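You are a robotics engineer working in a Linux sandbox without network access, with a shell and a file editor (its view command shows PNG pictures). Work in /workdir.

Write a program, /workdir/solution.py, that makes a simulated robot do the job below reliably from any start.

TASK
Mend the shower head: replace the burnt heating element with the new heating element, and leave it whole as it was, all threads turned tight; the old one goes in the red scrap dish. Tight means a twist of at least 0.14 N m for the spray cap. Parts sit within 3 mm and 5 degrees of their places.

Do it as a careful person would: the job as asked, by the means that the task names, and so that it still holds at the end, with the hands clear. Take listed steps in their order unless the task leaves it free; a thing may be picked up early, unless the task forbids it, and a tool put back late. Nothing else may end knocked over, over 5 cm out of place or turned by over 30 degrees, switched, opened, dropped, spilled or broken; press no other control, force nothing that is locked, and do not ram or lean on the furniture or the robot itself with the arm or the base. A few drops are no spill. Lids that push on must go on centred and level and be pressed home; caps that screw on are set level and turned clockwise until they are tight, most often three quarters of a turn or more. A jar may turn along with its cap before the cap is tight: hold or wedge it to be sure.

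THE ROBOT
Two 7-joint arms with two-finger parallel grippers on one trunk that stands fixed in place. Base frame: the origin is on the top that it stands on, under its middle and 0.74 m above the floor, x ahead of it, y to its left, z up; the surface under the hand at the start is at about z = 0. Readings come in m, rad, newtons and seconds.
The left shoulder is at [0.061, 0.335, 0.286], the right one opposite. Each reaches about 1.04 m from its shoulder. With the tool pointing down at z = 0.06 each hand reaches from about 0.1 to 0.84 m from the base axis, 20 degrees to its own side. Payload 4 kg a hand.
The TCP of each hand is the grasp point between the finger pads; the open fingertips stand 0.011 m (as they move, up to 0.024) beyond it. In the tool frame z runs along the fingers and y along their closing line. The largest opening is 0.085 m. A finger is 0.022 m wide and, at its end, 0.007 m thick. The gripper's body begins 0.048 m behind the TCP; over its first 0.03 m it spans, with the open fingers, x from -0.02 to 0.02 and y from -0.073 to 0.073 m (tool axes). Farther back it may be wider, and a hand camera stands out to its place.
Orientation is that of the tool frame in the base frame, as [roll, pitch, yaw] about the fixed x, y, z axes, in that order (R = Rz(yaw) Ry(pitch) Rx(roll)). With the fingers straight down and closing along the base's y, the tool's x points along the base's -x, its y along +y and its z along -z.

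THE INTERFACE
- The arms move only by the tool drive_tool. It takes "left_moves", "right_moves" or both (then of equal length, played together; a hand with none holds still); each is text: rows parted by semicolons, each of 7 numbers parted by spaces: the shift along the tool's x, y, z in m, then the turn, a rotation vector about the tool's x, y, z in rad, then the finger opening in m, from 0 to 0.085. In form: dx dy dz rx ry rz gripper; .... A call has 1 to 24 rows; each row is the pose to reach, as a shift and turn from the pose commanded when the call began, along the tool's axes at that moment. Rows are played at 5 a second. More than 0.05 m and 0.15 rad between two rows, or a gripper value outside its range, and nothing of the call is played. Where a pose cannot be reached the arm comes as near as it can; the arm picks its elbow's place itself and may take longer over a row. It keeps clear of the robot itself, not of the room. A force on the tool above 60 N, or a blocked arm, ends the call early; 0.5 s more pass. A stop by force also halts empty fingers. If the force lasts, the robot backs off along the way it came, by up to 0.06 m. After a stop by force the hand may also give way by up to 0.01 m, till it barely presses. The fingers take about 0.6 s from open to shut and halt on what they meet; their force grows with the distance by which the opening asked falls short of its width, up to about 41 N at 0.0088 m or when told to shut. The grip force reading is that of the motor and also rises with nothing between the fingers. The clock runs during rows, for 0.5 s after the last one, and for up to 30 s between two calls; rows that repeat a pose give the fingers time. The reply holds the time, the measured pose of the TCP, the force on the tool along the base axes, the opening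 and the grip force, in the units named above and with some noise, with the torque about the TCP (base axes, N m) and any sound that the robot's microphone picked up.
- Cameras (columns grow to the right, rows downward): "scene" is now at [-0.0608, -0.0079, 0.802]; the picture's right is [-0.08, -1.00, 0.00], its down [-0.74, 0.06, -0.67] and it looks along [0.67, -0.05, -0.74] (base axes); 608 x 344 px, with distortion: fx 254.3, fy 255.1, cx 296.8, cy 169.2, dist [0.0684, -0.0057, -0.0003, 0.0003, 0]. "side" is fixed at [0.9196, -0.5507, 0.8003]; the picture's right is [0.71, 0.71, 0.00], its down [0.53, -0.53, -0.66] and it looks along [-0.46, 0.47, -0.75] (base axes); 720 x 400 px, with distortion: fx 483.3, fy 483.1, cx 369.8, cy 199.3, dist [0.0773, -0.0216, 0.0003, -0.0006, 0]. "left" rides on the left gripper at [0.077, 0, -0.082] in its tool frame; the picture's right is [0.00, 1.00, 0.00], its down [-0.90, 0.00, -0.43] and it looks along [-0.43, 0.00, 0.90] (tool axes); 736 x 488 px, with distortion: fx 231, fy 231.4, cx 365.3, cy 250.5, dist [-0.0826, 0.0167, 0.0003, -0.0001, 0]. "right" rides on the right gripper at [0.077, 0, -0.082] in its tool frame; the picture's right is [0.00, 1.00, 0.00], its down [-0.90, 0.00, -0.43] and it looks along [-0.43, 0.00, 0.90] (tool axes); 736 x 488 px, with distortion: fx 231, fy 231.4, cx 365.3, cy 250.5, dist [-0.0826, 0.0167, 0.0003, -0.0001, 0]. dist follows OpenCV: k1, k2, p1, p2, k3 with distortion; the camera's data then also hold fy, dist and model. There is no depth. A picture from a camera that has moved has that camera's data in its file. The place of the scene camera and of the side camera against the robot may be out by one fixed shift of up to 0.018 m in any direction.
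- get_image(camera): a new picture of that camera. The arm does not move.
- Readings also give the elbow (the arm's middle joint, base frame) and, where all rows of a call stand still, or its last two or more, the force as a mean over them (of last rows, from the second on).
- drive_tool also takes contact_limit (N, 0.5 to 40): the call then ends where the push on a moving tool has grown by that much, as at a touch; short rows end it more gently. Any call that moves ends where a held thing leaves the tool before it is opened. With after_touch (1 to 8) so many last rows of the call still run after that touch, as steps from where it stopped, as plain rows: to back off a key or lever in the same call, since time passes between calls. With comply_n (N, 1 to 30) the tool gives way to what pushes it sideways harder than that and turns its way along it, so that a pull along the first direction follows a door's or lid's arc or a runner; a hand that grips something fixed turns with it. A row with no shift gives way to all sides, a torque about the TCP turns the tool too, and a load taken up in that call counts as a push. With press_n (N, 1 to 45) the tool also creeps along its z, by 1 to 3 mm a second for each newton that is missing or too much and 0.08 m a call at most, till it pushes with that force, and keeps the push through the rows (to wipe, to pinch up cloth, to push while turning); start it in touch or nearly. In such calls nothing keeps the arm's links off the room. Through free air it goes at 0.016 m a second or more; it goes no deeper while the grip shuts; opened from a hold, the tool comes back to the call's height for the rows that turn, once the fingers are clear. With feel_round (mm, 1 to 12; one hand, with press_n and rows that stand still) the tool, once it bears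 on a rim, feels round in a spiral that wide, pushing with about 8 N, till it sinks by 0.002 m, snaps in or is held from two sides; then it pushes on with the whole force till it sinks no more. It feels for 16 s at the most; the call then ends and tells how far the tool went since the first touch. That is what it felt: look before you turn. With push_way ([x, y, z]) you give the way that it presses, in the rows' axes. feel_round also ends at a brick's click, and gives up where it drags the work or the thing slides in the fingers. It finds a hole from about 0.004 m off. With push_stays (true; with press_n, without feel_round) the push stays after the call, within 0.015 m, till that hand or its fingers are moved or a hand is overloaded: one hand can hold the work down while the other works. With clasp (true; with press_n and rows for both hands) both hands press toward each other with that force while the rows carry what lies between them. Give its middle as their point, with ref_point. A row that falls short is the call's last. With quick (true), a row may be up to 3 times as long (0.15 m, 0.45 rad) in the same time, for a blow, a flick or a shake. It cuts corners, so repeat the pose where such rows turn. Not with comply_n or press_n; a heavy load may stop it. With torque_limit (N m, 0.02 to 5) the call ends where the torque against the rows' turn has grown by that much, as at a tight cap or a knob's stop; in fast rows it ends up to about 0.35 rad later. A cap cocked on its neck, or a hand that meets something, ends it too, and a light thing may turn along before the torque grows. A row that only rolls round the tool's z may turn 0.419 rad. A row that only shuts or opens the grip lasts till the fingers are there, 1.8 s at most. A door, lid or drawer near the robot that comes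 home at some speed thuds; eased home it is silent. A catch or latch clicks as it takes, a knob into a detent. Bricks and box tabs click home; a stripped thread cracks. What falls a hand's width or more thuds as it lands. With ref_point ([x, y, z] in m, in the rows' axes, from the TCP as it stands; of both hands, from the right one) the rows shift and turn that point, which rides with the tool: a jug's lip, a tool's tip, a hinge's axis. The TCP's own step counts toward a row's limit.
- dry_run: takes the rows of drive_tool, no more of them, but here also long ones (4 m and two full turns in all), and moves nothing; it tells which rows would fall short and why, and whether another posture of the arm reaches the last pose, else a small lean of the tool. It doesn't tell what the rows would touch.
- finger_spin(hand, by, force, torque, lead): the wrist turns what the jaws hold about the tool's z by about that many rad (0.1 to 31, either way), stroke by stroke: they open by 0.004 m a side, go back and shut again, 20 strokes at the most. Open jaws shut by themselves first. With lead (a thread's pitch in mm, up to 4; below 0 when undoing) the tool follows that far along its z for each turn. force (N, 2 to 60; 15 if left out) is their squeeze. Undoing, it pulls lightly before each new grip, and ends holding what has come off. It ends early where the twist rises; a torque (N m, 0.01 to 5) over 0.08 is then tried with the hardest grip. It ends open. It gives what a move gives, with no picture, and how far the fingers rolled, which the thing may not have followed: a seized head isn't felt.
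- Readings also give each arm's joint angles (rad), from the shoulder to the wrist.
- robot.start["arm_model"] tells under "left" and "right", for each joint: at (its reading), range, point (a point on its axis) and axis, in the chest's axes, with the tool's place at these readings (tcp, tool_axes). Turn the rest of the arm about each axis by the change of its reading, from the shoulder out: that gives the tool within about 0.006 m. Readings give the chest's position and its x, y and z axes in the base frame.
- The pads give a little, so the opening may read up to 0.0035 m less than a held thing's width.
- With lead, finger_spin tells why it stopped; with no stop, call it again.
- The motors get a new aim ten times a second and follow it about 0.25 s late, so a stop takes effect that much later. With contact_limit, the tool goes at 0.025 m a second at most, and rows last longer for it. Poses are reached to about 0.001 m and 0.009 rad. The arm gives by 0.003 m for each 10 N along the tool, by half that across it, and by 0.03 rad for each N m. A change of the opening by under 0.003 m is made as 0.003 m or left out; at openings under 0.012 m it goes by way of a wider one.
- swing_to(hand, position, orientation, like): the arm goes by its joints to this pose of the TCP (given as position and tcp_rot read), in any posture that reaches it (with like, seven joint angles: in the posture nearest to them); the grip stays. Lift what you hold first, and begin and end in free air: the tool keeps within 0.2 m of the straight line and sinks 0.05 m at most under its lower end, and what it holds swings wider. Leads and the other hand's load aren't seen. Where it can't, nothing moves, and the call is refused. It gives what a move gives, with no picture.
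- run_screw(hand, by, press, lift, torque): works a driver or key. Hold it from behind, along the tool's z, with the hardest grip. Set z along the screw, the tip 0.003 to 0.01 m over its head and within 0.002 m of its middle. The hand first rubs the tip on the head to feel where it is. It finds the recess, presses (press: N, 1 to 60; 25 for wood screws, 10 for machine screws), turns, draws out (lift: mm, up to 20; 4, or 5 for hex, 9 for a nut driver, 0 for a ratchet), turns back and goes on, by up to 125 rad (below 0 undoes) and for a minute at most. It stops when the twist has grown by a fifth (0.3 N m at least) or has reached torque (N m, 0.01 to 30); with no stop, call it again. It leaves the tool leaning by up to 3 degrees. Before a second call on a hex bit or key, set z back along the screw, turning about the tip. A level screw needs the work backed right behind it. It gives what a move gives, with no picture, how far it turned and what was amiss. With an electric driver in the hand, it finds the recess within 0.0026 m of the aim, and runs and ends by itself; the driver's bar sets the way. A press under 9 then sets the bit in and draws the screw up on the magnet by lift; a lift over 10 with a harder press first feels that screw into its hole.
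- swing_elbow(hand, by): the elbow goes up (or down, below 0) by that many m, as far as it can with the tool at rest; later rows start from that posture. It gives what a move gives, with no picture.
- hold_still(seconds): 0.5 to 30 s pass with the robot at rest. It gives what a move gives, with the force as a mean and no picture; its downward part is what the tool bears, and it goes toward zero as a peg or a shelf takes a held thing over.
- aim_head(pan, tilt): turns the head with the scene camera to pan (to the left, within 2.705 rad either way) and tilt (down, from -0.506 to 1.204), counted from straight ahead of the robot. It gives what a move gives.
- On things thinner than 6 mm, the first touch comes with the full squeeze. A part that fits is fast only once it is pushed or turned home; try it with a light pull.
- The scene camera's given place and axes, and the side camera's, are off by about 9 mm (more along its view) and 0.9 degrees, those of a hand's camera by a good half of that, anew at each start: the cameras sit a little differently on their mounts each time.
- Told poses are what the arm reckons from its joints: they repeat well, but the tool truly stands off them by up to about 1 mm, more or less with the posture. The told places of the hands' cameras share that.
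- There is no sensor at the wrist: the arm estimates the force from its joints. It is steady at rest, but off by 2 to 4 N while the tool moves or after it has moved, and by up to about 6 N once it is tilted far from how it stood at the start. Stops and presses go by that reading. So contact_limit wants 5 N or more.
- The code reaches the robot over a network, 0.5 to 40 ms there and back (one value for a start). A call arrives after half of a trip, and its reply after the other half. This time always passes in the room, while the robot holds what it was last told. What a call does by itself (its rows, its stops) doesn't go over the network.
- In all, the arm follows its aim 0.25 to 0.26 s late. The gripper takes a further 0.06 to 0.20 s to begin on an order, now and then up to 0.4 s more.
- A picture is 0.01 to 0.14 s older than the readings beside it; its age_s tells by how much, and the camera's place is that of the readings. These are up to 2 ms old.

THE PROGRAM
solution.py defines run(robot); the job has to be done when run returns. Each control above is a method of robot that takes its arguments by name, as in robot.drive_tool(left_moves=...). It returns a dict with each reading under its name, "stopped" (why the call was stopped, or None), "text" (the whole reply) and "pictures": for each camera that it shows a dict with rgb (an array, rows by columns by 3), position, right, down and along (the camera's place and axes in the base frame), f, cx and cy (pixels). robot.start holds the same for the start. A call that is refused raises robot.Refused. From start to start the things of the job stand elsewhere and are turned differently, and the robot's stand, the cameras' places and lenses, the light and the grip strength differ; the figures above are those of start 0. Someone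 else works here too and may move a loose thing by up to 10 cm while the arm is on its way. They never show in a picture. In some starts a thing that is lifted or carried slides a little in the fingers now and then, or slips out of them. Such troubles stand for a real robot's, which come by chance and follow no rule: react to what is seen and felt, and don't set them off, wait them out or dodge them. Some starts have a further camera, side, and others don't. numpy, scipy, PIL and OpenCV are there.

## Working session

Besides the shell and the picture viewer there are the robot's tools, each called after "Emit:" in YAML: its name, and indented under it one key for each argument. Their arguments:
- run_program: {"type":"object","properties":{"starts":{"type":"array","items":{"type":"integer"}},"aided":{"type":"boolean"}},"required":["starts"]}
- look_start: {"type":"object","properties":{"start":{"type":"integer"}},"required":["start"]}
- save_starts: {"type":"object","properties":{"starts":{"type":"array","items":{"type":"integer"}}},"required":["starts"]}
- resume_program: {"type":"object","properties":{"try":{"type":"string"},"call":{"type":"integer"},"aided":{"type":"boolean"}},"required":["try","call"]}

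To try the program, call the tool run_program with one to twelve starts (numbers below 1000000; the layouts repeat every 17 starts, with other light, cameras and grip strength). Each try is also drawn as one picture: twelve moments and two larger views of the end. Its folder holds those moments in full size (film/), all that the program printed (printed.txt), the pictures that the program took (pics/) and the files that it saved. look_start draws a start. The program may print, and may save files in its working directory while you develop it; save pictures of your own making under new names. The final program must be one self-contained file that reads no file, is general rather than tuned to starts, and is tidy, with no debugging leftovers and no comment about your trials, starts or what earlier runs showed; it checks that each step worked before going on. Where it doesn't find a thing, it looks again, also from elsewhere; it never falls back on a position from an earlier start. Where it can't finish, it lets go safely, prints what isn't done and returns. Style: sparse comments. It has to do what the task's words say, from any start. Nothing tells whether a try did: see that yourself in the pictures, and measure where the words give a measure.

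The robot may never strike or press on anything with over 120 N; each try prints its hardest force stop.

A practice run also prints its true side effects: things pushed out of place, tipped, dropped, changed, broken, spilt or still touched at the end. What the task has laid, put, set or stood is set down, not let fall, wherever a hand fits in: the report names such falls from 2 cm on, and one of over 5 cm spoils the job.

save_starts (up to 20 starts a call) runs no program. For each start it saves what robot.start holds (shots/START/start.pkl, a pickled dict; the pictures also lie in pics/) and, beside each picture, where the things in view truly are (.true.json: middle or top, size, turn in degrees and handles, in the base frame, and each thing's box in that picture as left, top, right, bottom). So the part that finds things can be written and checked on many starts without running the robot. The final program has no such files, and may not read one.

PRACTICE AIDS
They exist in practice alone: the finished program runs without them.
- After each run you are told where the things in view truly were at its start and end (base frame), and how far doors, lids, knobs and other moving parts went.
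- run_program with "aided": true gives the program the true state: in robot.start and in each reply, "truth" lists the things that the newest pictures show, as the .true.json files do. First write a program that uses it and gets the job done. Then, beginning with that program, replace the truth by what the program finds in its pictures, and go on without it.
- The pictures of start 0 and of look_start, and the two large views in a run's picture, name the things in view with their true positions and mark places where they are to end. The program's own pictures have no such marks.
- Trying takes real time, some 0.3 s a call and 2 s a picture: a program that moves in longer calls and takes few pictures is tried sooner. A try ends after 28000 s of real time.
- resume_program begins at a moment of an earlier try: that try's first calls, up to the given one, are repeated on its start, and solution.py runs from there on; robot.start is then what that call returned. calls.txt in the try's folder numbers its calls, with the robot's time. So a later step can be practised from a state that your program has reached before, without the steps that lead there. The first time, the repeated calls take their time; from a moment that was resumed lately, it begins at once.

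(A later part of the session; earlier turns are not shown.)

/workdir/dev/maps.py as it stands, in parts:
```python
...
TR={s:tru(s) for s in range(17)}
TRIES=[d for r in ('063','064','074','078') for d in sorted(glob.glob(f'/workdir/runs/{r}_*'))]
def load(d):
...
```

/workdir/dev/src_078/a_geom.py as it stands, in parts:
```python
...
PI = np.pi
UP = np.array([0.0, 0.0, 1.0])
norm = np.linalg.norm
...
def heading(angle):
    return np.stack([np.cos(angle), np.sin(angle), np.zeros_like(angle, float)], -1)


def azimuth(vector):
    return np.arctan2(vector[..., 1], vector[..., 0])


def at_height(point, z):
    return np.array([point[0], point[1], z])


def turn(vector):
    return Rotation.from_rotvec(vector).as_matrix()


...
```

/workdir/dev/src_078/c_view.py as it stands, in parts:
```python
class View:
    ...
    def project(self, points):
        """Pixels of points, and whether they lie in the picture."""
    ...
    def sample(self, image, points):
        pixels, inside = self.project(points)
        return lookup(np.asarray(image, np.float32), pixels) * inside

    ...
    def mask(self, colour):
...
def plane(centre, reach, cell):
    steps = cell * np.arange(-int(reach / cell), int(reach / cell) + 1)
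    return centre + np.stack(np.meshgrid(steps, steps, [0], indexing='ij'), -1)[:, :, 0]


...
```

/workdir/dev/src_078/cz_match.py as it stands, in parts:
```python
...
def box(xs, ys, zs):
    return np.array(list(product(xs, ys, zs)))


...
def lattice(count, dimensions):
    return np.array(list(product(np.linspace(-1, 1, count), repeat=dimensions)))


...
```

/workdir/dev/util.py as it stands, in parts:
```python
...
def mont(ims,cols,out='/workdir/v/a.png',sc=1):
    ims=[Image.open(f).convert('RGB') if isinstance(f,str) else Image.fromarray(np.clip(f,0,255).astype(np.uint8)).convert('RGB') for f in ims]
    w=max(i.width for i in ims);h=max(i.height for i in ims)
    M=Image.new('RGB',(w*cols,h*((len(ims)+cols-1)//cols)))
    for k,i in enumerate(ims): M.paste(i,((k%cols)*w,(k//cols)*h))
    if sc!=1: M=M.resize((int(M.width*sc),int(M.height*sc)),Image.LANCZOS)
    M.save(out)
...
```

```bash
cd /workdir/dev; cat src/f_things.py; df -h /workdir | tail -1; ls ../runs | wc -l
```

```text
class Thing:
    """A thing on the table; `position` is the middle of its foot."""

    LEAST = 0.3  # the share of it that has to show

    def __init__(self, name, colour, solids):
        self.name, self.colour, self.solids = name, colour, solids
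        self.radius = norm(solids[0].points[:, :2], axis=1).max()
        self.height = max(solid.points[:, 2].max() for solid in solids)
        self.position, self.rotation = np.zeros(3), np.eye(3)
        self.askew = False  # not known to stand upright on the table

    yaw = property(lambda self: azimuth(self.rotation[:, 0]))
    overturned = property(lambda self: self.rotation[2, 2] < -0.7)
    middle = property(lambda self: self.position + self.rotation[:, 2] * self.height / 2)

    def stand(self, position, yaw):
        self.position, self.rotation = position, turn(yaw * UP)

    def pillars(self):
        """Tops and radii of upright cylinders that hold it."""
        top = self.position[2] + max((solid.points @ self.rotation[2]).max() for solid in self.solids)
        return [(at_height(self.middle, top), np.hypot(self.radius, norm(self.rotation[:2, 2]) * self.height / 2))]

    def placed(self):
        return [solid.moved(self.position, self.rotation) for solid in self.solids]

    def likelihood(self, view, near, within):
        return view.spots(self.colour, self.radius, near + 0.6 * self.height * UP, within)

    def match(self, view, place):
        return match_outline([view], self.solids, Pose(place, turn(self.yaw * UP)), SHIFTS[:2])

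    def sight(self, view, near):
        """Its likeliest pose, and how much of what should show there does."""
        places = [near] + [at_height(place, near[2]) for place in peaks(self.likelihood(view, near, 0.16))[:3]]
        return best_match(self.match(view, place) for place in places)

    def find(self, view, near=None):
        pose, share = self.sight(view, self.position if near is None else near)
        if share > self.LEAST:
            self.stand(pose.position, azimuth(pose.rotation[:, 0]))
        return share > self.LEAST


class Dish(Thing):
    def __init__(self, name, colour, side, height, contrast):
        corner = np.r_[cylinder(0.012, 0.004), cylinder(0.0145, height)]
        points = np.concatenate([corner + shift for shift in box(*[(0.015 - side / 2, side / 2 - 0.015)] * 2, [0])])
        super().__init__(name, colour, [Solid(points, 'red', contrast)])

    def likelihood(self, view, near, within):
        return view.spots(self.colour, 0.74 * self.radius, near + 0.6 * self.height * UP, within)

    def match(self, view, place):
        return match_any_yaw(view, self.solids, place, around(3) / 4, np.r_[SHIFTS[:2], SPIN])


class Part(Thing):
    """`width` is gripped with the TCP `hold` above the foot; in the body the foot is at `seat`."""

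    DOUBT = 1.2  # how much better another grasp has to match before it is believed
    GUESSES = [(0.0, 0.0)]  # turns about its axis, and where along it the patch of its colour may lie

    def __init__(self, name, colour, solids, width, hold, seat=0.0, snaps=False):
        super().__init__(name, colour, solids)
        self.width, self.hold, self.seat, self.snaps = width, hold, seat, snaps
        self.opening = width + 0.018
        self.grasp, self.fast, self.bumped = None, False, False

    standoff = property(lambda self: (0.015, 0, 0.05) if self.askew else (0.04, 0.03))

    def grasps(self, leans=(0.0,)):
        poses, floor = [], min(solid.points[:, 2].min() for solid in self.placed())
        for (yaw, cost), lean in product(self.sides(), leans):
            rotation = self.rotation @ downward(yaw, lean, yaw + PI)
            height = self.hold - 0.016 + 0.008 * abs(np.sin(lean)) * (not self.snaps)
            position = self.position + height * self.rotation[:, 2] - 0.016 * rotation[:, 2]
            droop = abs(rotation[2]) @ [0.011, self.opening / 2, fingertip(self.width)]
            position[2] = max(position[2], floor + 0.002 + droop)
            poses.append(Pose(position, rotation, cost + 2 * abs(lean) + 2 * bool(lean) + 6 * abs(rotation[2, 1])))
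        return poses

    def sides(self):
        """Directions from which to grip it, with their costs."""
        return [(yaw - self.yaw, 0) for yaw in around(24)]

    def span(self, rotation):
        return self.width

    def seat_yaws(self):
        return around(24)

    def tool_pose(self, position, yaw, cost=0.0, lean=0.0):
        """Where the tool has to be to bring the held part to a pose."""
        tool = turn(yaw * UP) @ turn(lean * self.grasp.rotation[1]) @ self.grasp.rotation.T
        return Pose(position - tool @ self.grasp.position, tool, cost)

    def carried(self, tool):
        self.position = tool.position + tool.rotation @ self.grasp.position
        self.rotation = tool.rotation @ self.grasp.rotation

    def track(self, view, tool):
        """Updates the grasp for any slide or turn between the pads."""
        x, y, z = tool.rotation.T
        self.carried(tool)
        swing = np.r_[np.cross(y, self.position - tool.position - 0.016 * z), y]
        freedoms = np.array([[*0.005 * x, 0, 0, 0], [*0.005 * z, 0, 0, 0], 0.2 * swing])
        before = Pose(self.position, self.rotation)
        (pose, share), (_, steady) = self.refine(view, before, freedoms), self.refine(view, before, freedoms / 8)
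        if share > max(self.DOUBT * steady, 0.3):
            self.grasp = Pose((pose.position - tool.position) @ tool.rotation, tool.rotation.T @ pose.rotation)
            self.carried(tool)

    def check_grasp(self):
        if self.grasp.rotation[2, 2] < -0.9 and self.grasp.position[2] + self.hold * self.grasp.rotation[2, 2] > 0.007:
            raise Trouble(f'the {self.name} slid in the fingers')

    def refine(self, view, pose, freedoms):
        return match_outline([view], self.solids, pose, freedoms, bias=0.03)

    def find(self, view, near=None):
        return self.shows(view) if self.askew else super().find(view, near)

    def locate(self, views, near):
        """Its likeliest pose in any attitude, from pictures taken from several sides."""
        layers = [[self.likelihood(view, at_height(near, z), 0.08) for view in views]
                  for z in np.arange(-0.025, 0.1, 0.005)]
        sums = [(maps[0][0], sum(score for _, score in maps)) for maps in layers]
        grid, score = max(sums, key=lambda layer: layer[1].max())
        middle, half = grid.reshape(-1, 3)[score.argmax()], self.height / 2
        solids = [solid.moved(-half * UP) for solid in self.solids]
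        poses = [Pose(middle, Rotation.from_euler('ZYZ', (toward, tilt, roll)).as_matrix()).raised(0, out=offset)
                 for tilt in np.arange(4) * PI / 6 for toward in around(1 + int(11 * np.sin(tilt)))
                 for roll, offset in self.GUESSES]
        for rounds, keep in (((0.6, 0.4), 12), ((0.5, 0.35, 0.25, 0.18, 0.12, 0.08, 0.05), 1)):
            matches = [match_outline(views, solids, pose, np.r_[SHIFTS, TILTS, SPIN], rounds, 0.001) for pose in poses]
            poses, shares = zip(*sorted(matches, key=lambda match: -match[1])[:keep])
        return poses[0].raised(0, out=half), shares[0]

    def shows(self, view):
        return self.refine(view, Pose(self.position, self.rotation), SHIFTS[:2] / 5)[1] > (0.14 if self.snaps else 0.35)

    def outline(self):
        """Centres of 1 cm spheres round its top and foot."""
        return self.position + cylinder(self.radius - 0.008, 0.009, self.height - 0.009)[::6] @ self.rotation.T


class Cap(Part):
    FACE, LEAST, DOUBT = 0.038, 0.38, 0

    def __init__(self):
        skirt, knob = np.r_[cylinder(0.06, 0, 0.018), cylinder(0.055, self.FACE)], cylinder(0.022, self.FACE, 0.056)
        super().__init__('spray cap', 'white', [Solid(skirt), Solid(knob)], width=0.044, hold=0.0625, seat=0.056)
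        self.inside = [Solid(cylinder(0.0597, 0), 'warmth', -0.1, flat=True),
                       Solid(cylinder(0.0165, 0.034), 'light', -0.15, flat=True)]
        self.holes = None

    def grasps(self, leans=(0.0,)):
        if not self.overturned:
            return super().grasps(leans)
        rotations = self.rotation @ turn(np.outer(around(24), UP))
        return [Pose(self.position + rotation @ [0, wall, -0.008], rotation)
                for rotation, wall in product(rotations, (-0.0575, 0.0575))]

    def span(self, rotation):
        return 0.005 if self.overturned else self.width

    def sight(self, view, near):
        return self.refine(view, Pose(near, turn(self.yaw * UP)), SHIFTS[:2])

    def find(self, view, near=None):
        if not self.askew:
            return super().find(view, near)
        freedoms = SHIFTS[:2] if self.overturned else np.r_[SHIFTS[:2], TILTS / 2]
        pose, share = self.refine(view, Pose(self.position, self.rotation), freedoms)
        if share > self.LEAST:
            self.position, self.rotation = pose.position, pose.rotation
        return share > self.LEAST

    def locate(self, views, near):
        pose = Pose(at_height(near, self.height), downward(self.yaw))
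        for freedoms in (2.5 * SHIFTS[:2], np.r_[SHIFTS, TILTS] / 2):
            pose, share = match_outline(views, self.inside, pose, freedoms)
        return (pose, share) if share > self.LEAST else self.locate_holes(views, near)

    def locate_holes(self, views, near):
        level = turn(self.yaw * UP)
        best = Pose(near, level), 0
        for wide in (1, 2.3, 3.5, 1.7):
            centre = best[0].raised(0, out=-self.FACE).position
            for view, z in product(views, np.arange(0.01, 0.11, 0.03)):
                pose, share = self.refine(view, Pose(at_height(centre, z), level), np.r_[SHIFTS[:2], wide * TILTS])
                if pose.position[2] > self.radius * norm(pose.rotation[:2, 2]) - 0.005:
                    best = best_match([best, (pose, share)])
        pose, share = best_match(self.refine(view, best[0], np.r_[SHIFTS[:2], TILTS / 3]) for view in views)
        return pose, min(share, best[1]) / 2

    def refine(self, view, pose, freedoms):
        if (view.position - pose.position) @ pose.rotation[:, 2] < 0:
            return match_outline([view], self.inside, pose, freedoms, bias=0.03)
        face = pose.raised(0, out=-self.FACE)
        starts = [face.moved(0.8 * shares @ freedoms[2:]) for shares in lattice(5, len(freedoms) - 2)]
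        matches = [match_holes(view, start, np.r_[SHIFTS, freedoms[2:]]) for start in starts]
        face, self.holes = max(matches, key=lambda match: len(match[1]))
        return face.raised(0, out=self.FACE), len(self.holes) / 50


class Disc(Part):
    LEAST = 0.44

    def __init__(self):
        plate, knob = cylinder(0.042, 0, 0.003), cylinder(0.011, 0.003, 0.016)
        solids = [Solid(plate, 'warmth', -0.15, flat=True), Solid(plate, 'light', (0.1, -0.1), flat=True), Solid(knob)]
        super().__init__('baffle disc', 'grey', solids, width=0.022, hold=0.0295, seat=0.084)

    def likelihood(self, view, near, within):
        return view.circles('warmth', [(self.radius, -1)], near + 0.002 * UP, within)


class Chamber(Part):
    def __init__(self):
        cup, peg = np.r_[cylinder(0.0222, 0, 0.045), cylinder(0.02, 0.048)], cylinder(0.005, 0.048, 0.057)
        solids = [Solid(cup, 'warmth', -0.4), Solid(peg, 'warmth', -0.4)]
        super().__init__('heating chamber', 'blue', solids, width=0.044, hold=0.054, seat=0.036, snaps=True)


class Element(Part):
    GUESSES = list(product(around(4) / 2, (-0.015, 0, 0.015)))

    def __init__(self, name, colour, *look):
        foot = box((-0.0115, 0.0115), (-0.007, 0.007), (0, 0.01))
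        head = box((-0.009, 0.009), (-0.007, 0.007), (0.031, 0.0425))
        coil = Solid(cylinder(0.008, 0.01, 0.031), *look) if colour == 'black' else Solid(cylinder(0.011, 0.01, 0.031))
        solids = [Solid(foot, *look), coil, Solid(head, *look)]
        super().__init__(name, colour, solids, width=0.014, hold=0.0535, seat=0.036, snaps=True)

    def match(self, view, place):
        return match_any_yaw(view, self.solids, place, self.yaw + np.linspace(-1.3, 1.3, 6), np.r_[SHIFTS[:2], SPIN])

    def sides(self):
        return zip(around(4), (0, 0.3, 0, 0.3))

    def span(self, rotation):
        return 0.018 if abs(rotation[:, 1] @ self.rotation[:, 0]) > 0.7 else self.width

    def seat_yaws(self):
        return around(2)


class Body(Part):
    """The shower head with the parts that are in it. It is carried by the knob of its cap."""

    PITCH, THREAD, LEAST, DOUBT = 0.003, 3 * PI, 0.38, 0

    def __init__(self, parts):
        self.barrel = Solid(np.r_[cylinder(0.05, 0), cylinder(0.059, 0.015, 0.056)])
        self.rims = [Solid(cylinder(radius, z), 'light', contrast, flat=True) for radius, z, contrast in
                     ((0.055, 0.065, 0.1), (0.05, 0.065, -0.1), (0.0265, 0.0415, 0.06), (0.0237, 0.0415, -0.06))]
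        pipe = cylinder(0.0127, -0.124, -0.06)[:, ::-1] + 0.019 * UP
        strand = box([0], (-0.002, 0.002), [0])
        wires = [Solid(np.r_[strand + [0.066, y, 0.01], strand + [0.079, 1.7 * y, 0.005]], 'red', contrast, flat=True)
                 for y, contrast in ((-0.0065, 0.25), (0, 0.25), (0.0065, -0.2))]
        self.leads = [Solid(pipe, 'warmth', -0.1), *wires]
        super().__init__('shower head', 'white', [self.barrel, *self.rims, *self.leads], width=0.044, hold=0.1185)
        self.parts, self.cap = parts, parts[-1]
        self.shut, self.proud = self.cap.seat, 0.0  # the height seen for the shut cap, and how much higher it is now
        for part in parts:
            part.fast = True

    def sight(self, view, near):
        if self.cap in self.parts:
            pose, share = self.cap.sight(view, at_height(near, self.cap.seat))
            self.proud = pose.position[2] - self.shut if share else self.proud
        else:
            pose, share = super().sight(view, near)
        place = at_height(pose.position, 0)
        pose, seen = match_any_yaw(view, self.leads + self.bulk(), place, self.yaw + around(12), SPIN)
        return Pose(pose.position, pose.rotation if seen > 0.24 else self.rotation), share

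    def refine(self, view, pose, freedoms):
        pose, share = self.cap.refine(view, pose.raised(0, out=-self.cap.seat), freedoms)
        return pose.raised(0, out=self.cap.seat), share

    def locate(self, views, near):
        pose, share = self.cap.locate_holes(views, near)
        foot = pose.raised(0, out=self.cap.seat).position
        return Pose(foot, pose.rotation @ turn((self.yaw - self.cap.yaw) * UP)), share

    def likelihood(self, view, near, within):
        if self.cap in self.parts:
            return view.spots(self.colour, 0.055, near + self.height * UP, within)
        return view.circles('light', [(0.055, 1), (0.05, -1)], near + self.height * UP, within)

    def match(self, view, place):
        return match_outline([view], self.rims + self.bulk(), Pose(place, turn(self.yaw * UP)), SHIFTS[:2])

    def bulk(self):
        inner = [solid.moved(part.seat * UP, shown=False) for part in self.parts for solid in part.solids]
        return [self.barrel, *inner]

    def stand(self, position, yaw):
        super().stand(position, yaw)
        for part in self.parts:
            if part is self.cap:
                part.stand(at_height(position, part.seat + max(self.proud, 0)), part.yaw)
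            else:
                part.stand(at_height(position, part.seat), yaw)

    def pillars(self):
        pipe_and_wires = [(self.position + self.rotation @ [x, 0, 0.035], 0.018) for x in (-0.11, -0.08, 0.07)]
        return super().pillars() + pipe_and_wires + [pillar for part in self.parts for pillar in part.pillars()]

    def outline(self):
        rings = np.concatenate([top + (radius - 0.008) * heading(around(8)) for top, radius in self.pillars()])
        return np.r_[rings - 0.009 * UP, rings * [1, 1, 0] + (self.position[2] + 0.009) * UP]

    def rim_poses(self, crowded):
        """Poses in which both open fingertips bear on the rim, near enough to its middle not to tip it."""
        poses = []
        for side, (lean, roll) in product(around(24), [(0.9, 0), (1.05, 0), (1.15, PI), (1.3, PI)]):
            rotation = downward(side + roll, lean, side)
            edge = np.array([0.011 * np.cos(roll), 0, fingertip(0.085)])
            contact = at_height(self.position, self.height) + 0.026 * heading(side)
            cost = 0.5 * lean + 0.5 * max(np.cos(side - crowded), 0) ** 2
            poses.append(Pose(contact - rotation @ edge, rotation, cost))
        return poses


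/dev/vda        252G  4.8G   77G   6% /
257
```

```bash
cd /workdir/dev; cat > m7.py <<'E'
from maps import *
ims=[]
for d in TRIES:
    if d.split('start')[1] in ('212','231','228','206'):
        s,V,places,P=load(d); L=TR[s%17].get('shower leaflet') or dict(centre=[-.13,.32,0],yaw=85)
        R=turn(np.radians(L['yaw'])*UP); c=at_height(L['centre'],0)
        for k in (0,5,6,9):
            v=V[k]; im=cv2.resize(v.rgb,None,fx=2,fy=2)
            Q=c+np.r_[box((-.21,.21),(-.0965,.0965),[0]),box((-.21,.21),[.057],[.265])]@R.T
            px,ins=v.project(Q); px=px*2+.5
            for p in px[ins]: cv2.circle(im,(int(p[0]),int(p[1])),2,(0,255,0),-1)
            x,y=(px[ins].mean(0).astype(int) if ins.any() else (300,300)); im=np.pad(im,((200,200),(240,240),(0,0)))[y:y+400,x:x+480].copy(); ims.append(im)
mont(ims,4)
E
python m7.py
```

```text
(no output)
```

View /workdir/v/a.png

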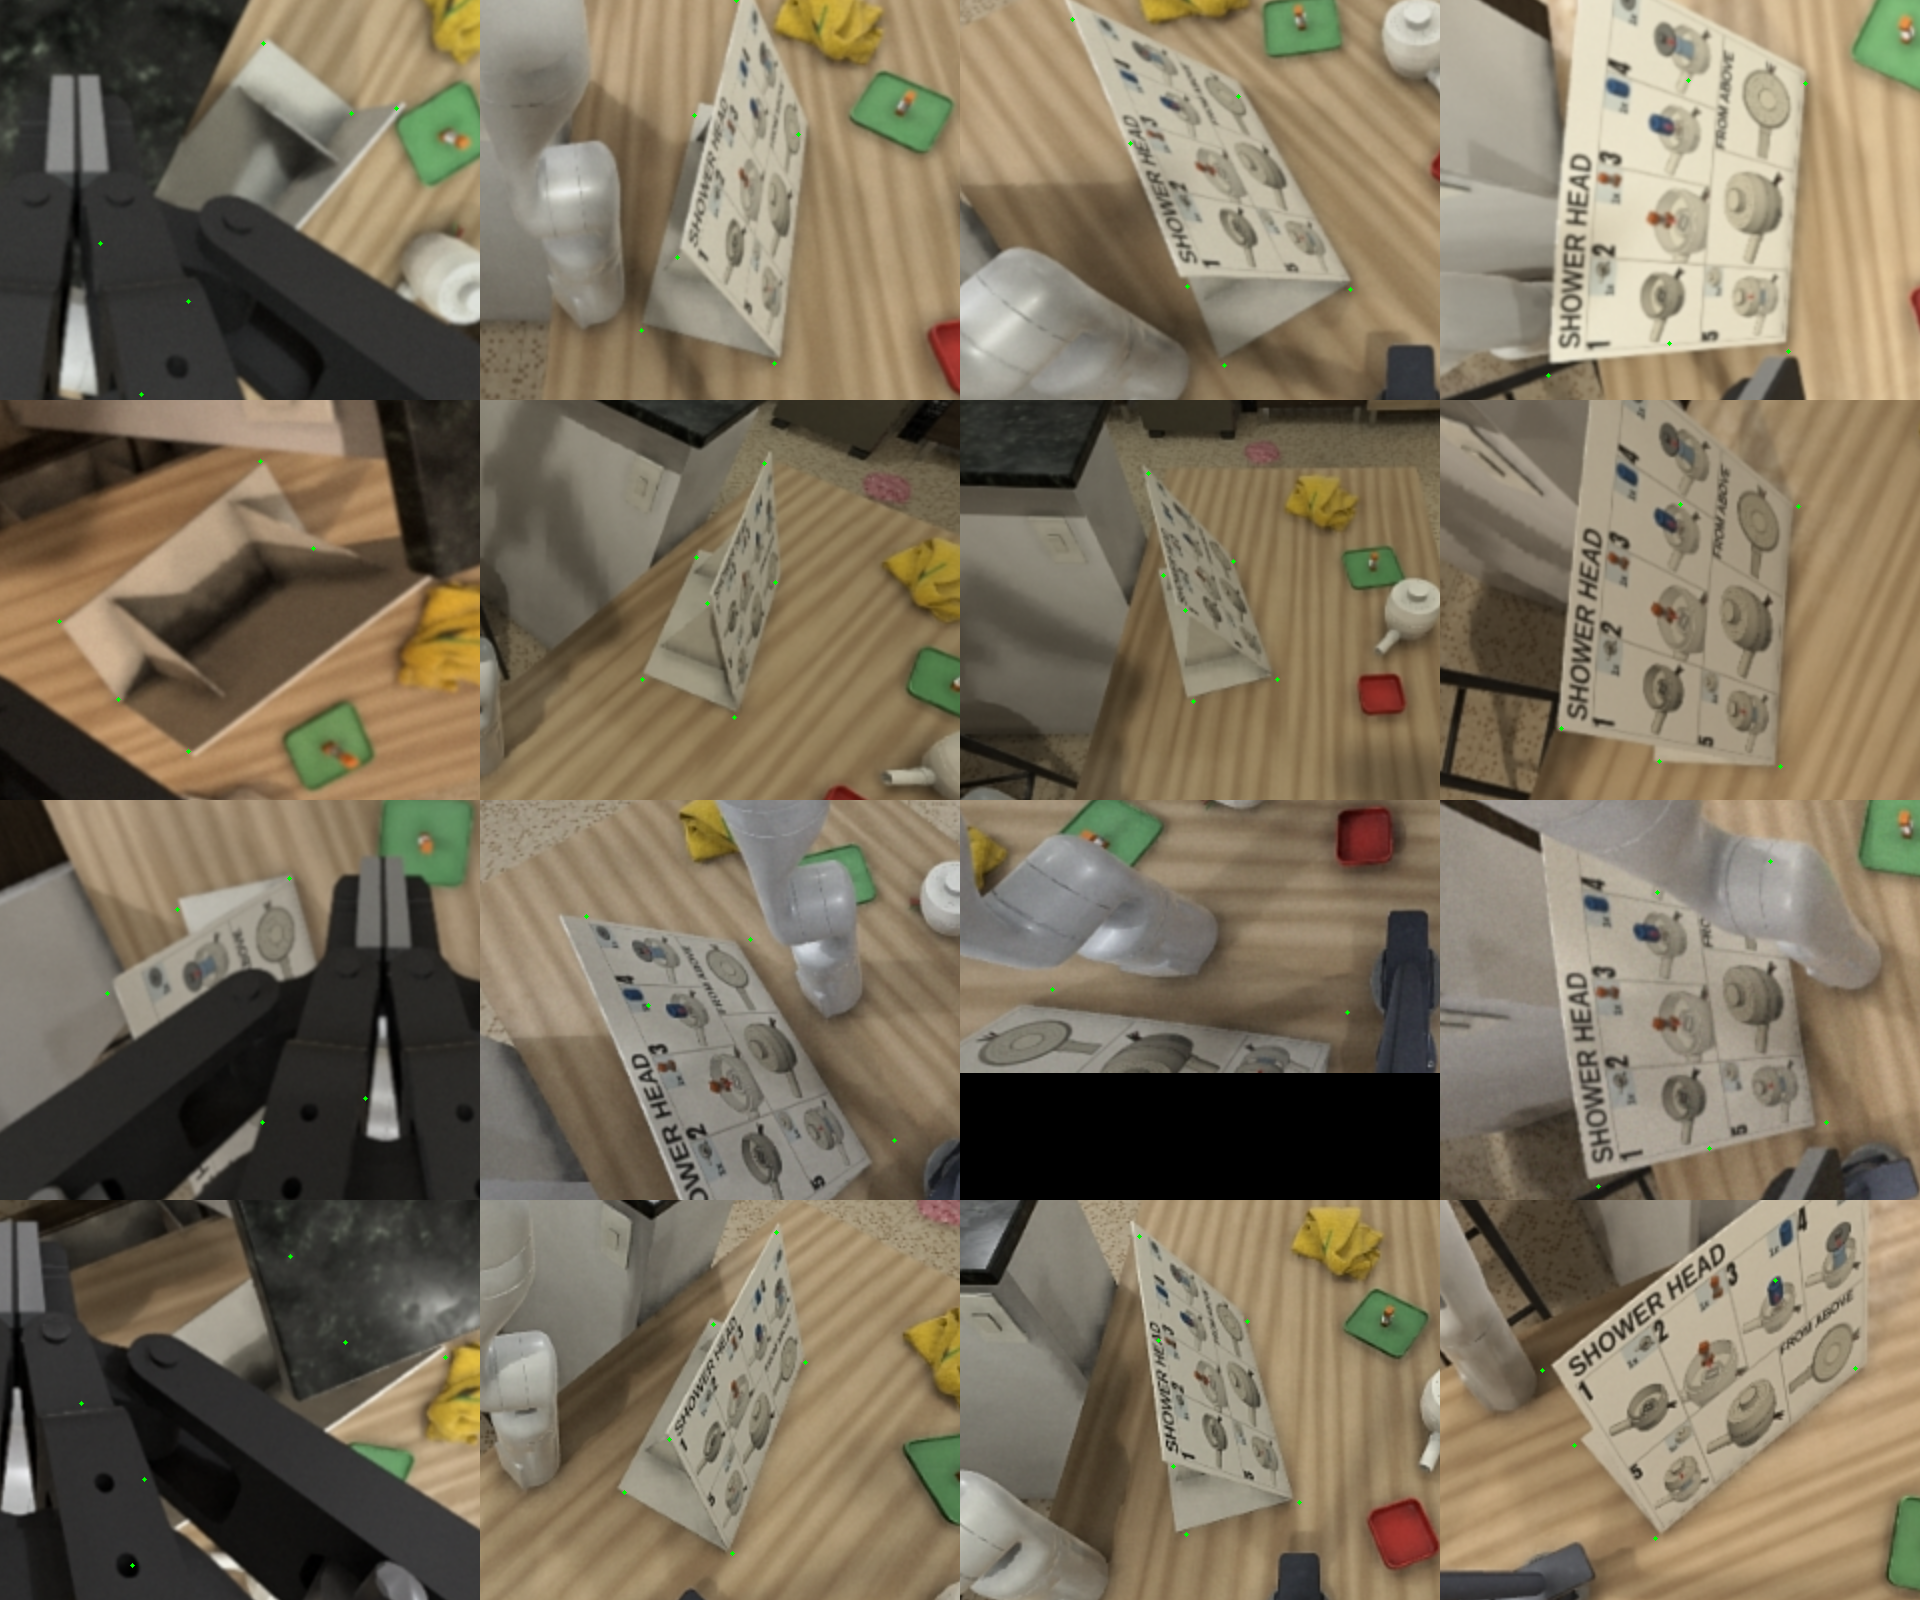

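```bash
cd /workdir/dev; cat > m8.py <<'E'
from maps import *
def printed(view):
    pale=((view.warmth<0.68*view.wood)&(abs(view.green)<0.13)&(view.light-view.lit>-0.6)).astype(np.float32)*view.clear
    ink=(cv2.morphologyEx(view.light,cv2.MORPH_BLACKHAT,np.ones((9,9)))>0.06)*pale
    return pale,cv2.blur(ink,(15,15))
if __name__=='__main__':
  ims=[]
  for d in TRIES:
    if d.split('start')[1] in ('212','231','228','206','210'):
        s,V,places,P=load(d)
        for k in (1,6,9,10):
            v=V[k]; a,b=printed(v); ims.append(cv2.resize(np.dstack([a*200,b*700,v.mask('backdrop')*v.clear*200]),(480,320),interpolation=cv2.INTER_AREA))
  mont(ims,4)
E
python m8.py
```

```text
(no output)
```

View /workdir/v/a.png

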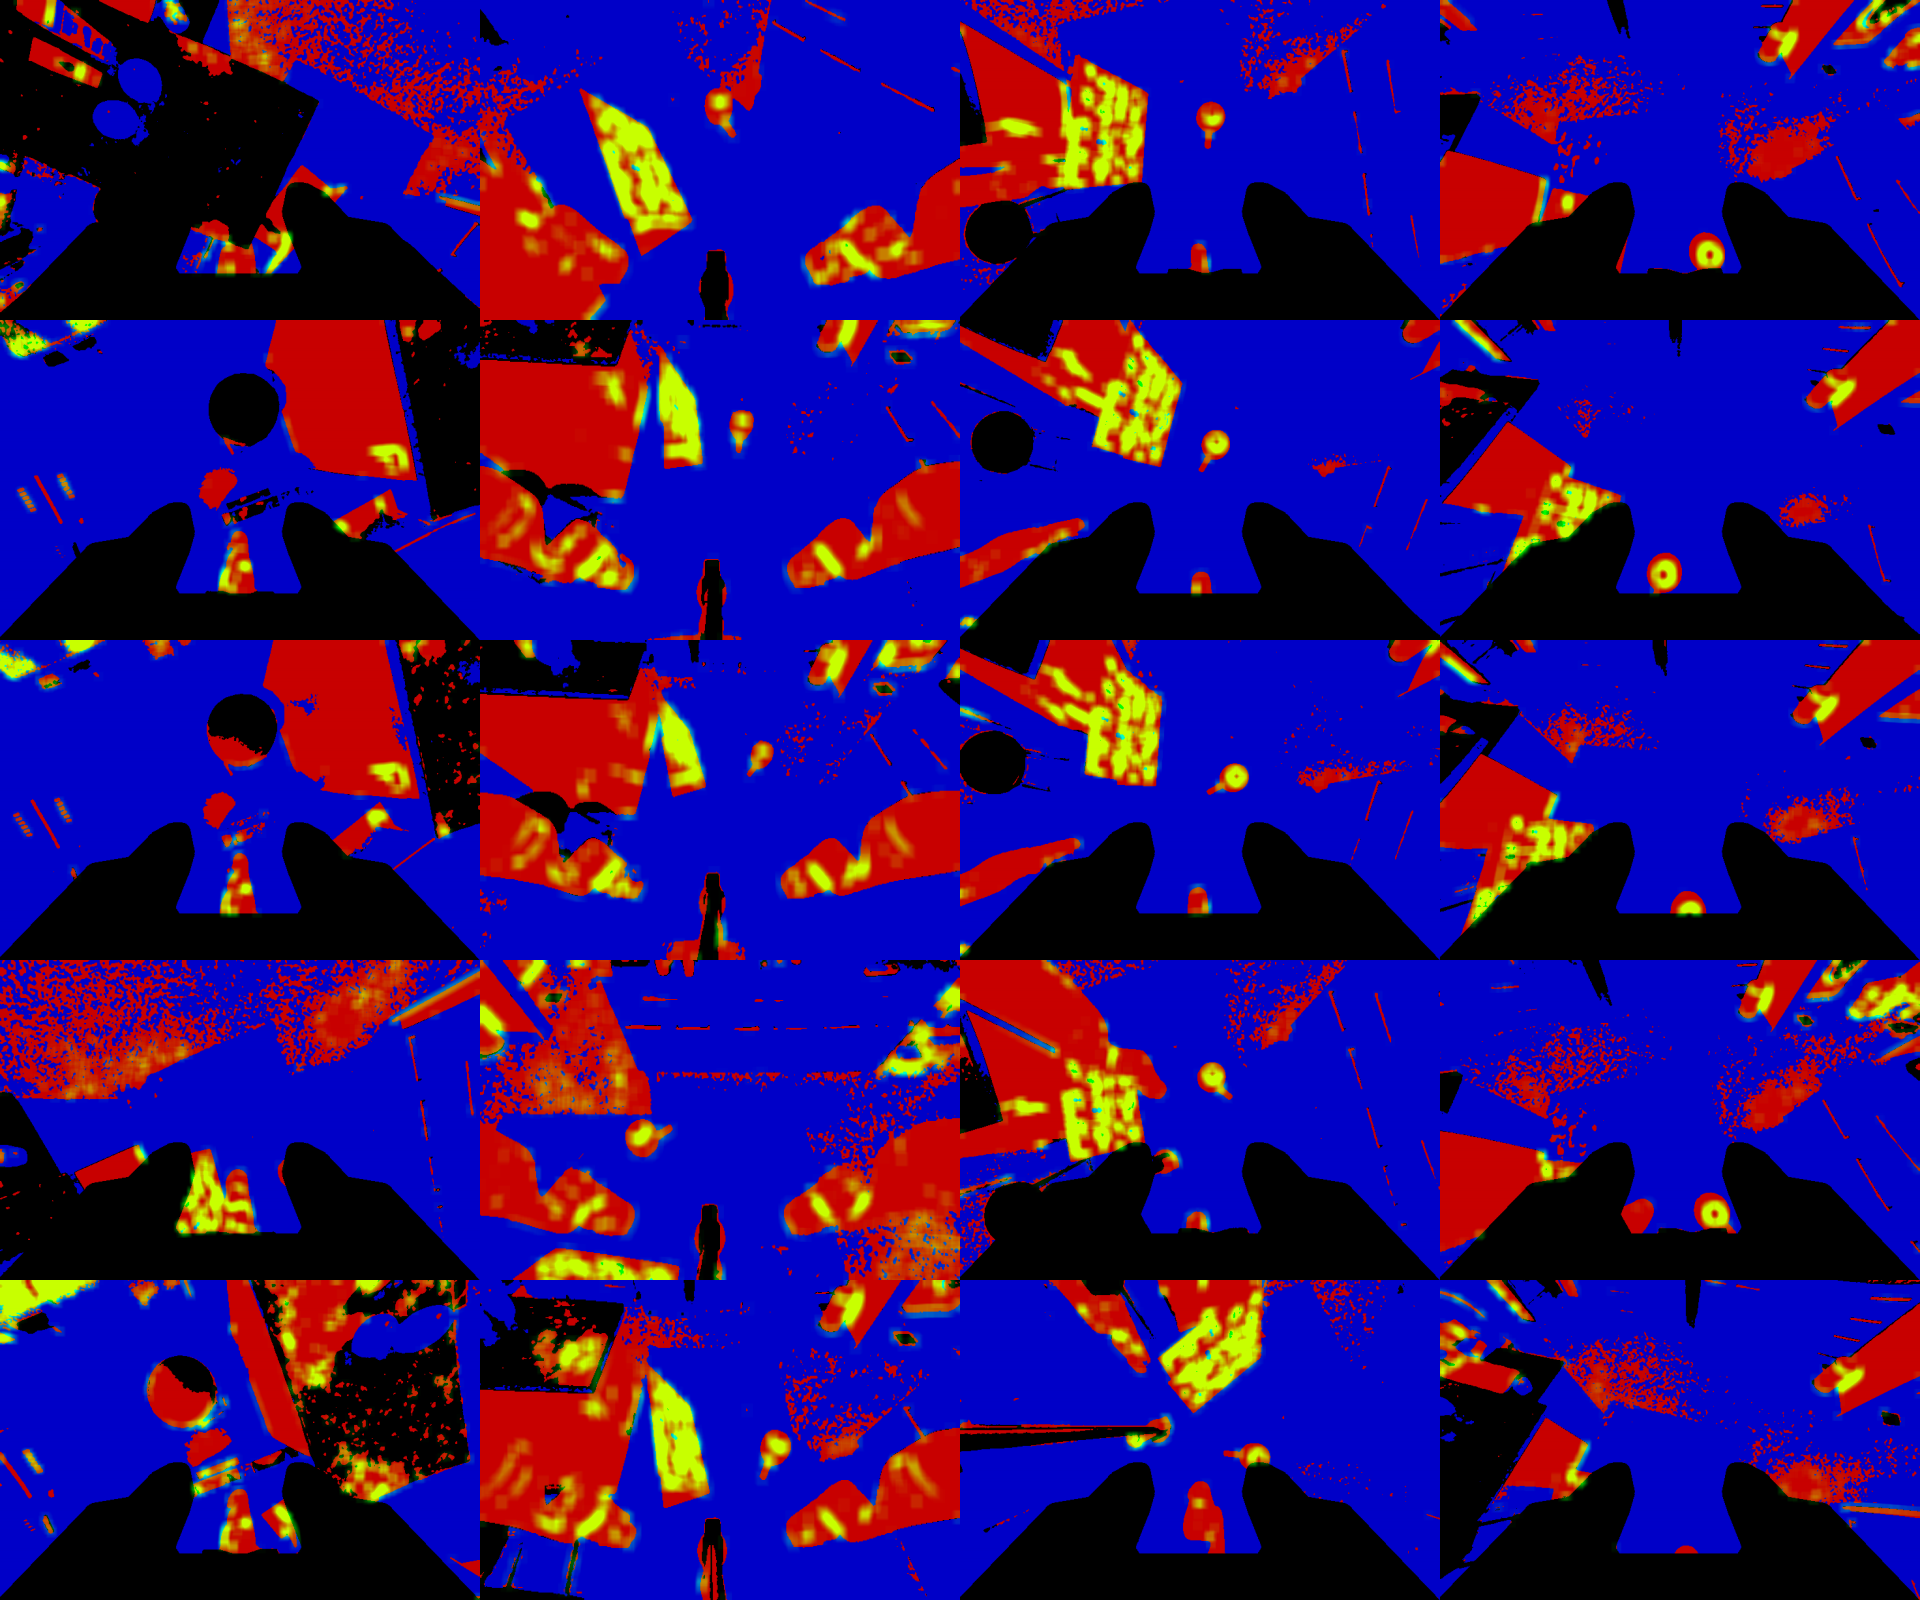

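```bash
cd /workdir/dev; cat > m9.py <<'E'
from maps import *
from multiprocessing import Pool
import time,sys
def print_map(view):
    pale=~view.mask('backdrop')&(view.light-view.lit>-0.6)
    ink=cv2.blur((cv2.morphologyEx(view.light,cv2.MORPH_BLACKHAT,np.ones((9,9)))>0.06)*pale*view.clear,(25,25))
    return cv2.blur(np.where(pale,(4*ink).clip(0,1),-1.0*(view.light-view.lit>-0.6))*view.clear,(5,5))
def face(poses,shares):
    x,y,yaw=poses.T[...,None,None]
    across,up=shares.T[:,None,:,None]
    return x*[1,0,0]+y*[0,1,0]+0.21*across*heading(yaw[...,0]+PI/2)+(up+1)/2*(0.265*UP-0.153*heading(yaw[...,0]))
def fit(V,near):
    maps=[print_map(v) for v in V]
    spots=plane(near,0.6,0.05).reshape(-1,3)
    poses=np.array([[*p[:2],azimuth(near-p)+a] for p in spots for a in np.arange(-3,4)*0.35])
    shares=lattice(7,2)*0.9; weights=np.ones(len(shares))/len(shares)
    for scale,keep in ((1,8),(0.5,3),(0.25,1),(0.12,1),(0,1)):
        pts=face(poses,shares); normal=np.cross(pts[:,7]-pts[:,0],pts[:,1]-pts[:,0]); normal/=norm(normal,axis=1,keepdims=True)
        sc=0
        for v,m in zip(V,maps):
            ray=v.position-pts[:,24]; w=((ray*normal).sum(1)/norm(ray,axis=1)*3).clip(0,1)
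            sc=sc+w*(v.sample(m,pts)@weights)
        best=poses[np.argsort(-sc)[:keep]]
        poses=(best[:,None]+scale*lattice(5,3)*[0.04,0.04,0.25]).reshape(-1,3)
        if scale==1:
            e=lattice(9,2); e=e[abs(e).max(1)>0.99]
            shares=np.r_[shares,e*[0.95,0.93],e*[1.05,1.07]]; weights=np.r_[weights,[0.5/len(e)]*len(e),[-0.5/len(e)]*len(e)]
    return best[0],sc.max()
def one(d):
    s,V,places,P=load(d); t=time.time(); p,sc=fit(V,places[2]); t=time.time()-t
    L=TR[s%17].get('shower leaflet'); err=None
    if L:
        yaw=np.radians(L['yaw'])-PI/2; c=np.array(L['centre'])+0.0965*heading(yaw)
        e=(face(p[None],lattice(2,2))-face(np.array([[*c[:2],yaw]]),lattice(2,2)))[0]@turn(yaw*UP)
        err=np.round(1000*e[[0,2],:2]).ravel()
    return s%17,s,np.round(p,3),round(sc,2),err,round(t,1)
if __name__=='__main__':
    with Pool(2) as p:
        for r in sorted(p.map(one,TRIES),key=lambda r:r[:2]): print(*r)
E
time python m9.py
```

```text
0 204 [ 0.661  0.062 -1.748] 7.11 [ -6.  13. -12.  13.] 0.5
0 221 [ 0.665  0.07  -1.768] 6.92 [-18.  16. -16.  16.] 0.4
1 205 [-0.132  0.149  0.172] 2.68 None 0.5
1 222 [-0.129  0.146  0.172] 2.43 None 0.4
2 206 [ 0.368  0.198 -1.069] 4.59 [-11.  11.  13.  10.] 0.5
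2 223 [ 0.358  0.195 -1.035] 4.98 [-7.  1.  3.  1.] 0.4
2 240 [ 0.366  0.186 -1.05 ] 4.72 [ 2.  2. 18.  2.] 0.4
3 207 [ 0.373  0.218 -0.928] 4.84 [-20.   1.  -4.   1.] 0.5
3 224 [ 0.377  0.205 -0.953] 4.83 [-13.  -3.  14.  -4.] 0.4
3 241 [ 0.382  0.21  -0.927] 5.1 [-8.  4.  8.  3.] 0.4
3 258 [ 0.373  0.206 -0.952] 4.71 [-16.  -7.  10.  -7.] 0.4
4 208 [ 0.669  0.057 -1.728] 5.52 [-15.   9.  -8.   9.] 0.4
4 225 [ 0.661  0.026 -1.683] 6.19 [25.  6. 14.  6.] 0.4
4 242 [ 0.676  0.072 -1.687] 6.4 [-22.  14. -32.  14.] 0.4
5 209 [ 0.372  0.23  -0.899] 3.68 [-55.  -6.  -0. -10.] 0.5
5 226 [ 0.387  0.213 -0.82 ] 3.52 [-16. -10.   6. -10.] 0.4
6 210 [ 0.701  0.089 -1.433] 6.36 [-15.   8. -14.   8.] 0.5
6 227 [ 0.691  0.086 -1.471] 6.29 [-22.  -2.  -5.  -3.] 0.4
6 244 [ 0.696  0.079 -1.455] 6.65 [-10.   2.  -0.   1.] 0.4
7 211 [-0.048  0.319 -0.147] 3.83 None 0.5
7 228 [-0.063  0.322 -0.146] 3.82 None 0.5
8 212 [ 0.679  0.109 -1.305] 6.23 [-19.  -2.   1.  -2.] 0.5
8 229 [ 0.686  0.116 -1.283] 5.94 [-19.   7.  -8.   7.] 0.5
9 213 [ 0.65   0.043 -1.74 ] 7.12 [-11.   4. -14.   4.] 0.5
9 230 [ 0.64   0.025 -1.74 ] 6.47 [ 8. -3.  5. -3.] 0.4
10 214 [ 0.386  0.065 -1.298] 6.1 [1. 2. 4. 2.] 0.5
10 231 [ 0.388  0.074 -1.316] 6.38 [-12.   7.  -1.   7.] 0.4
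11 215 [ 0.648  0.056 -1.858] 6.84 [-10.   4. -14.   4.] 0.5
11 232 [ 0.644  0.055 -1.867] 7.75 [-10.  -0. -10.  -0.] 0.5
12 216 [ 0.694  0.074 -1.618] 7.5 [-9.  2. -4.  2.] 0.4
12 233 [ 0.702  0.085 -1.612] 6.51 [-19.   9. -16.   9.] 0.4
13 217 [ 0.372  0.215 -0.933] 3.05 [  1. -10.  19. -10.] 0.5
14 218 [ 0.354  0.208 -0.935] 4.38 [-11. -12.  15. -12.] 0.5
15 202 [-0.04   0.31  -0.116] 4.6 None 0.5
15 219 [-0.018  0.32  -0.116] 4.46 None 0.5
16 203 [ 0.484  0.068 -1.511] 6.88 [-8.  9. -4.  9.] 0.4
16 220 [ 0.471  0.07  -1.511] 7.18 [-12.  -3.  -7.  -3.] 0.5
16 237 [ 0.474  0.055 -1.508] 7.11 [ 4. -2.  7. -2.] 0.4
real	0m13.256s
user	0m22.321s
sys	0m2.495s
```

```bash
cd /workdir/dev; cat > m10.py <<'E'
from m9 import *
ims=[]
for d in TRIES:
    if d.split('start')[1] in sys.argv[1:]:
        s,V,places,P=load(d); p,sc=fit(V,places[2]); Q=face(p[None],lattice(2,2))[0][[0,1,3,2]]
        for k in (3,4,5,6,7,8,9,11):
            v=V[k]; m=print_map(v); im=v.rgb*0.7+np.dstack([m.clip(0)*90,0*m,(-m).clip(0)*90]); 
            line=np.concatenate([np.linspace(a,b,40) for a,b in zip(Q,np.roll(Q,1,0))]); px,ins=v.project(line)
            for q in px[ins]: cv2.circle(im,(int(q[0]),int(q[1])),1,(0,255,0),-1)
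            ims.append(cv2.resize(im,(490,325)))
mont(ims,4)
E
python m10.py 209 242
```

```text
(no output)
```

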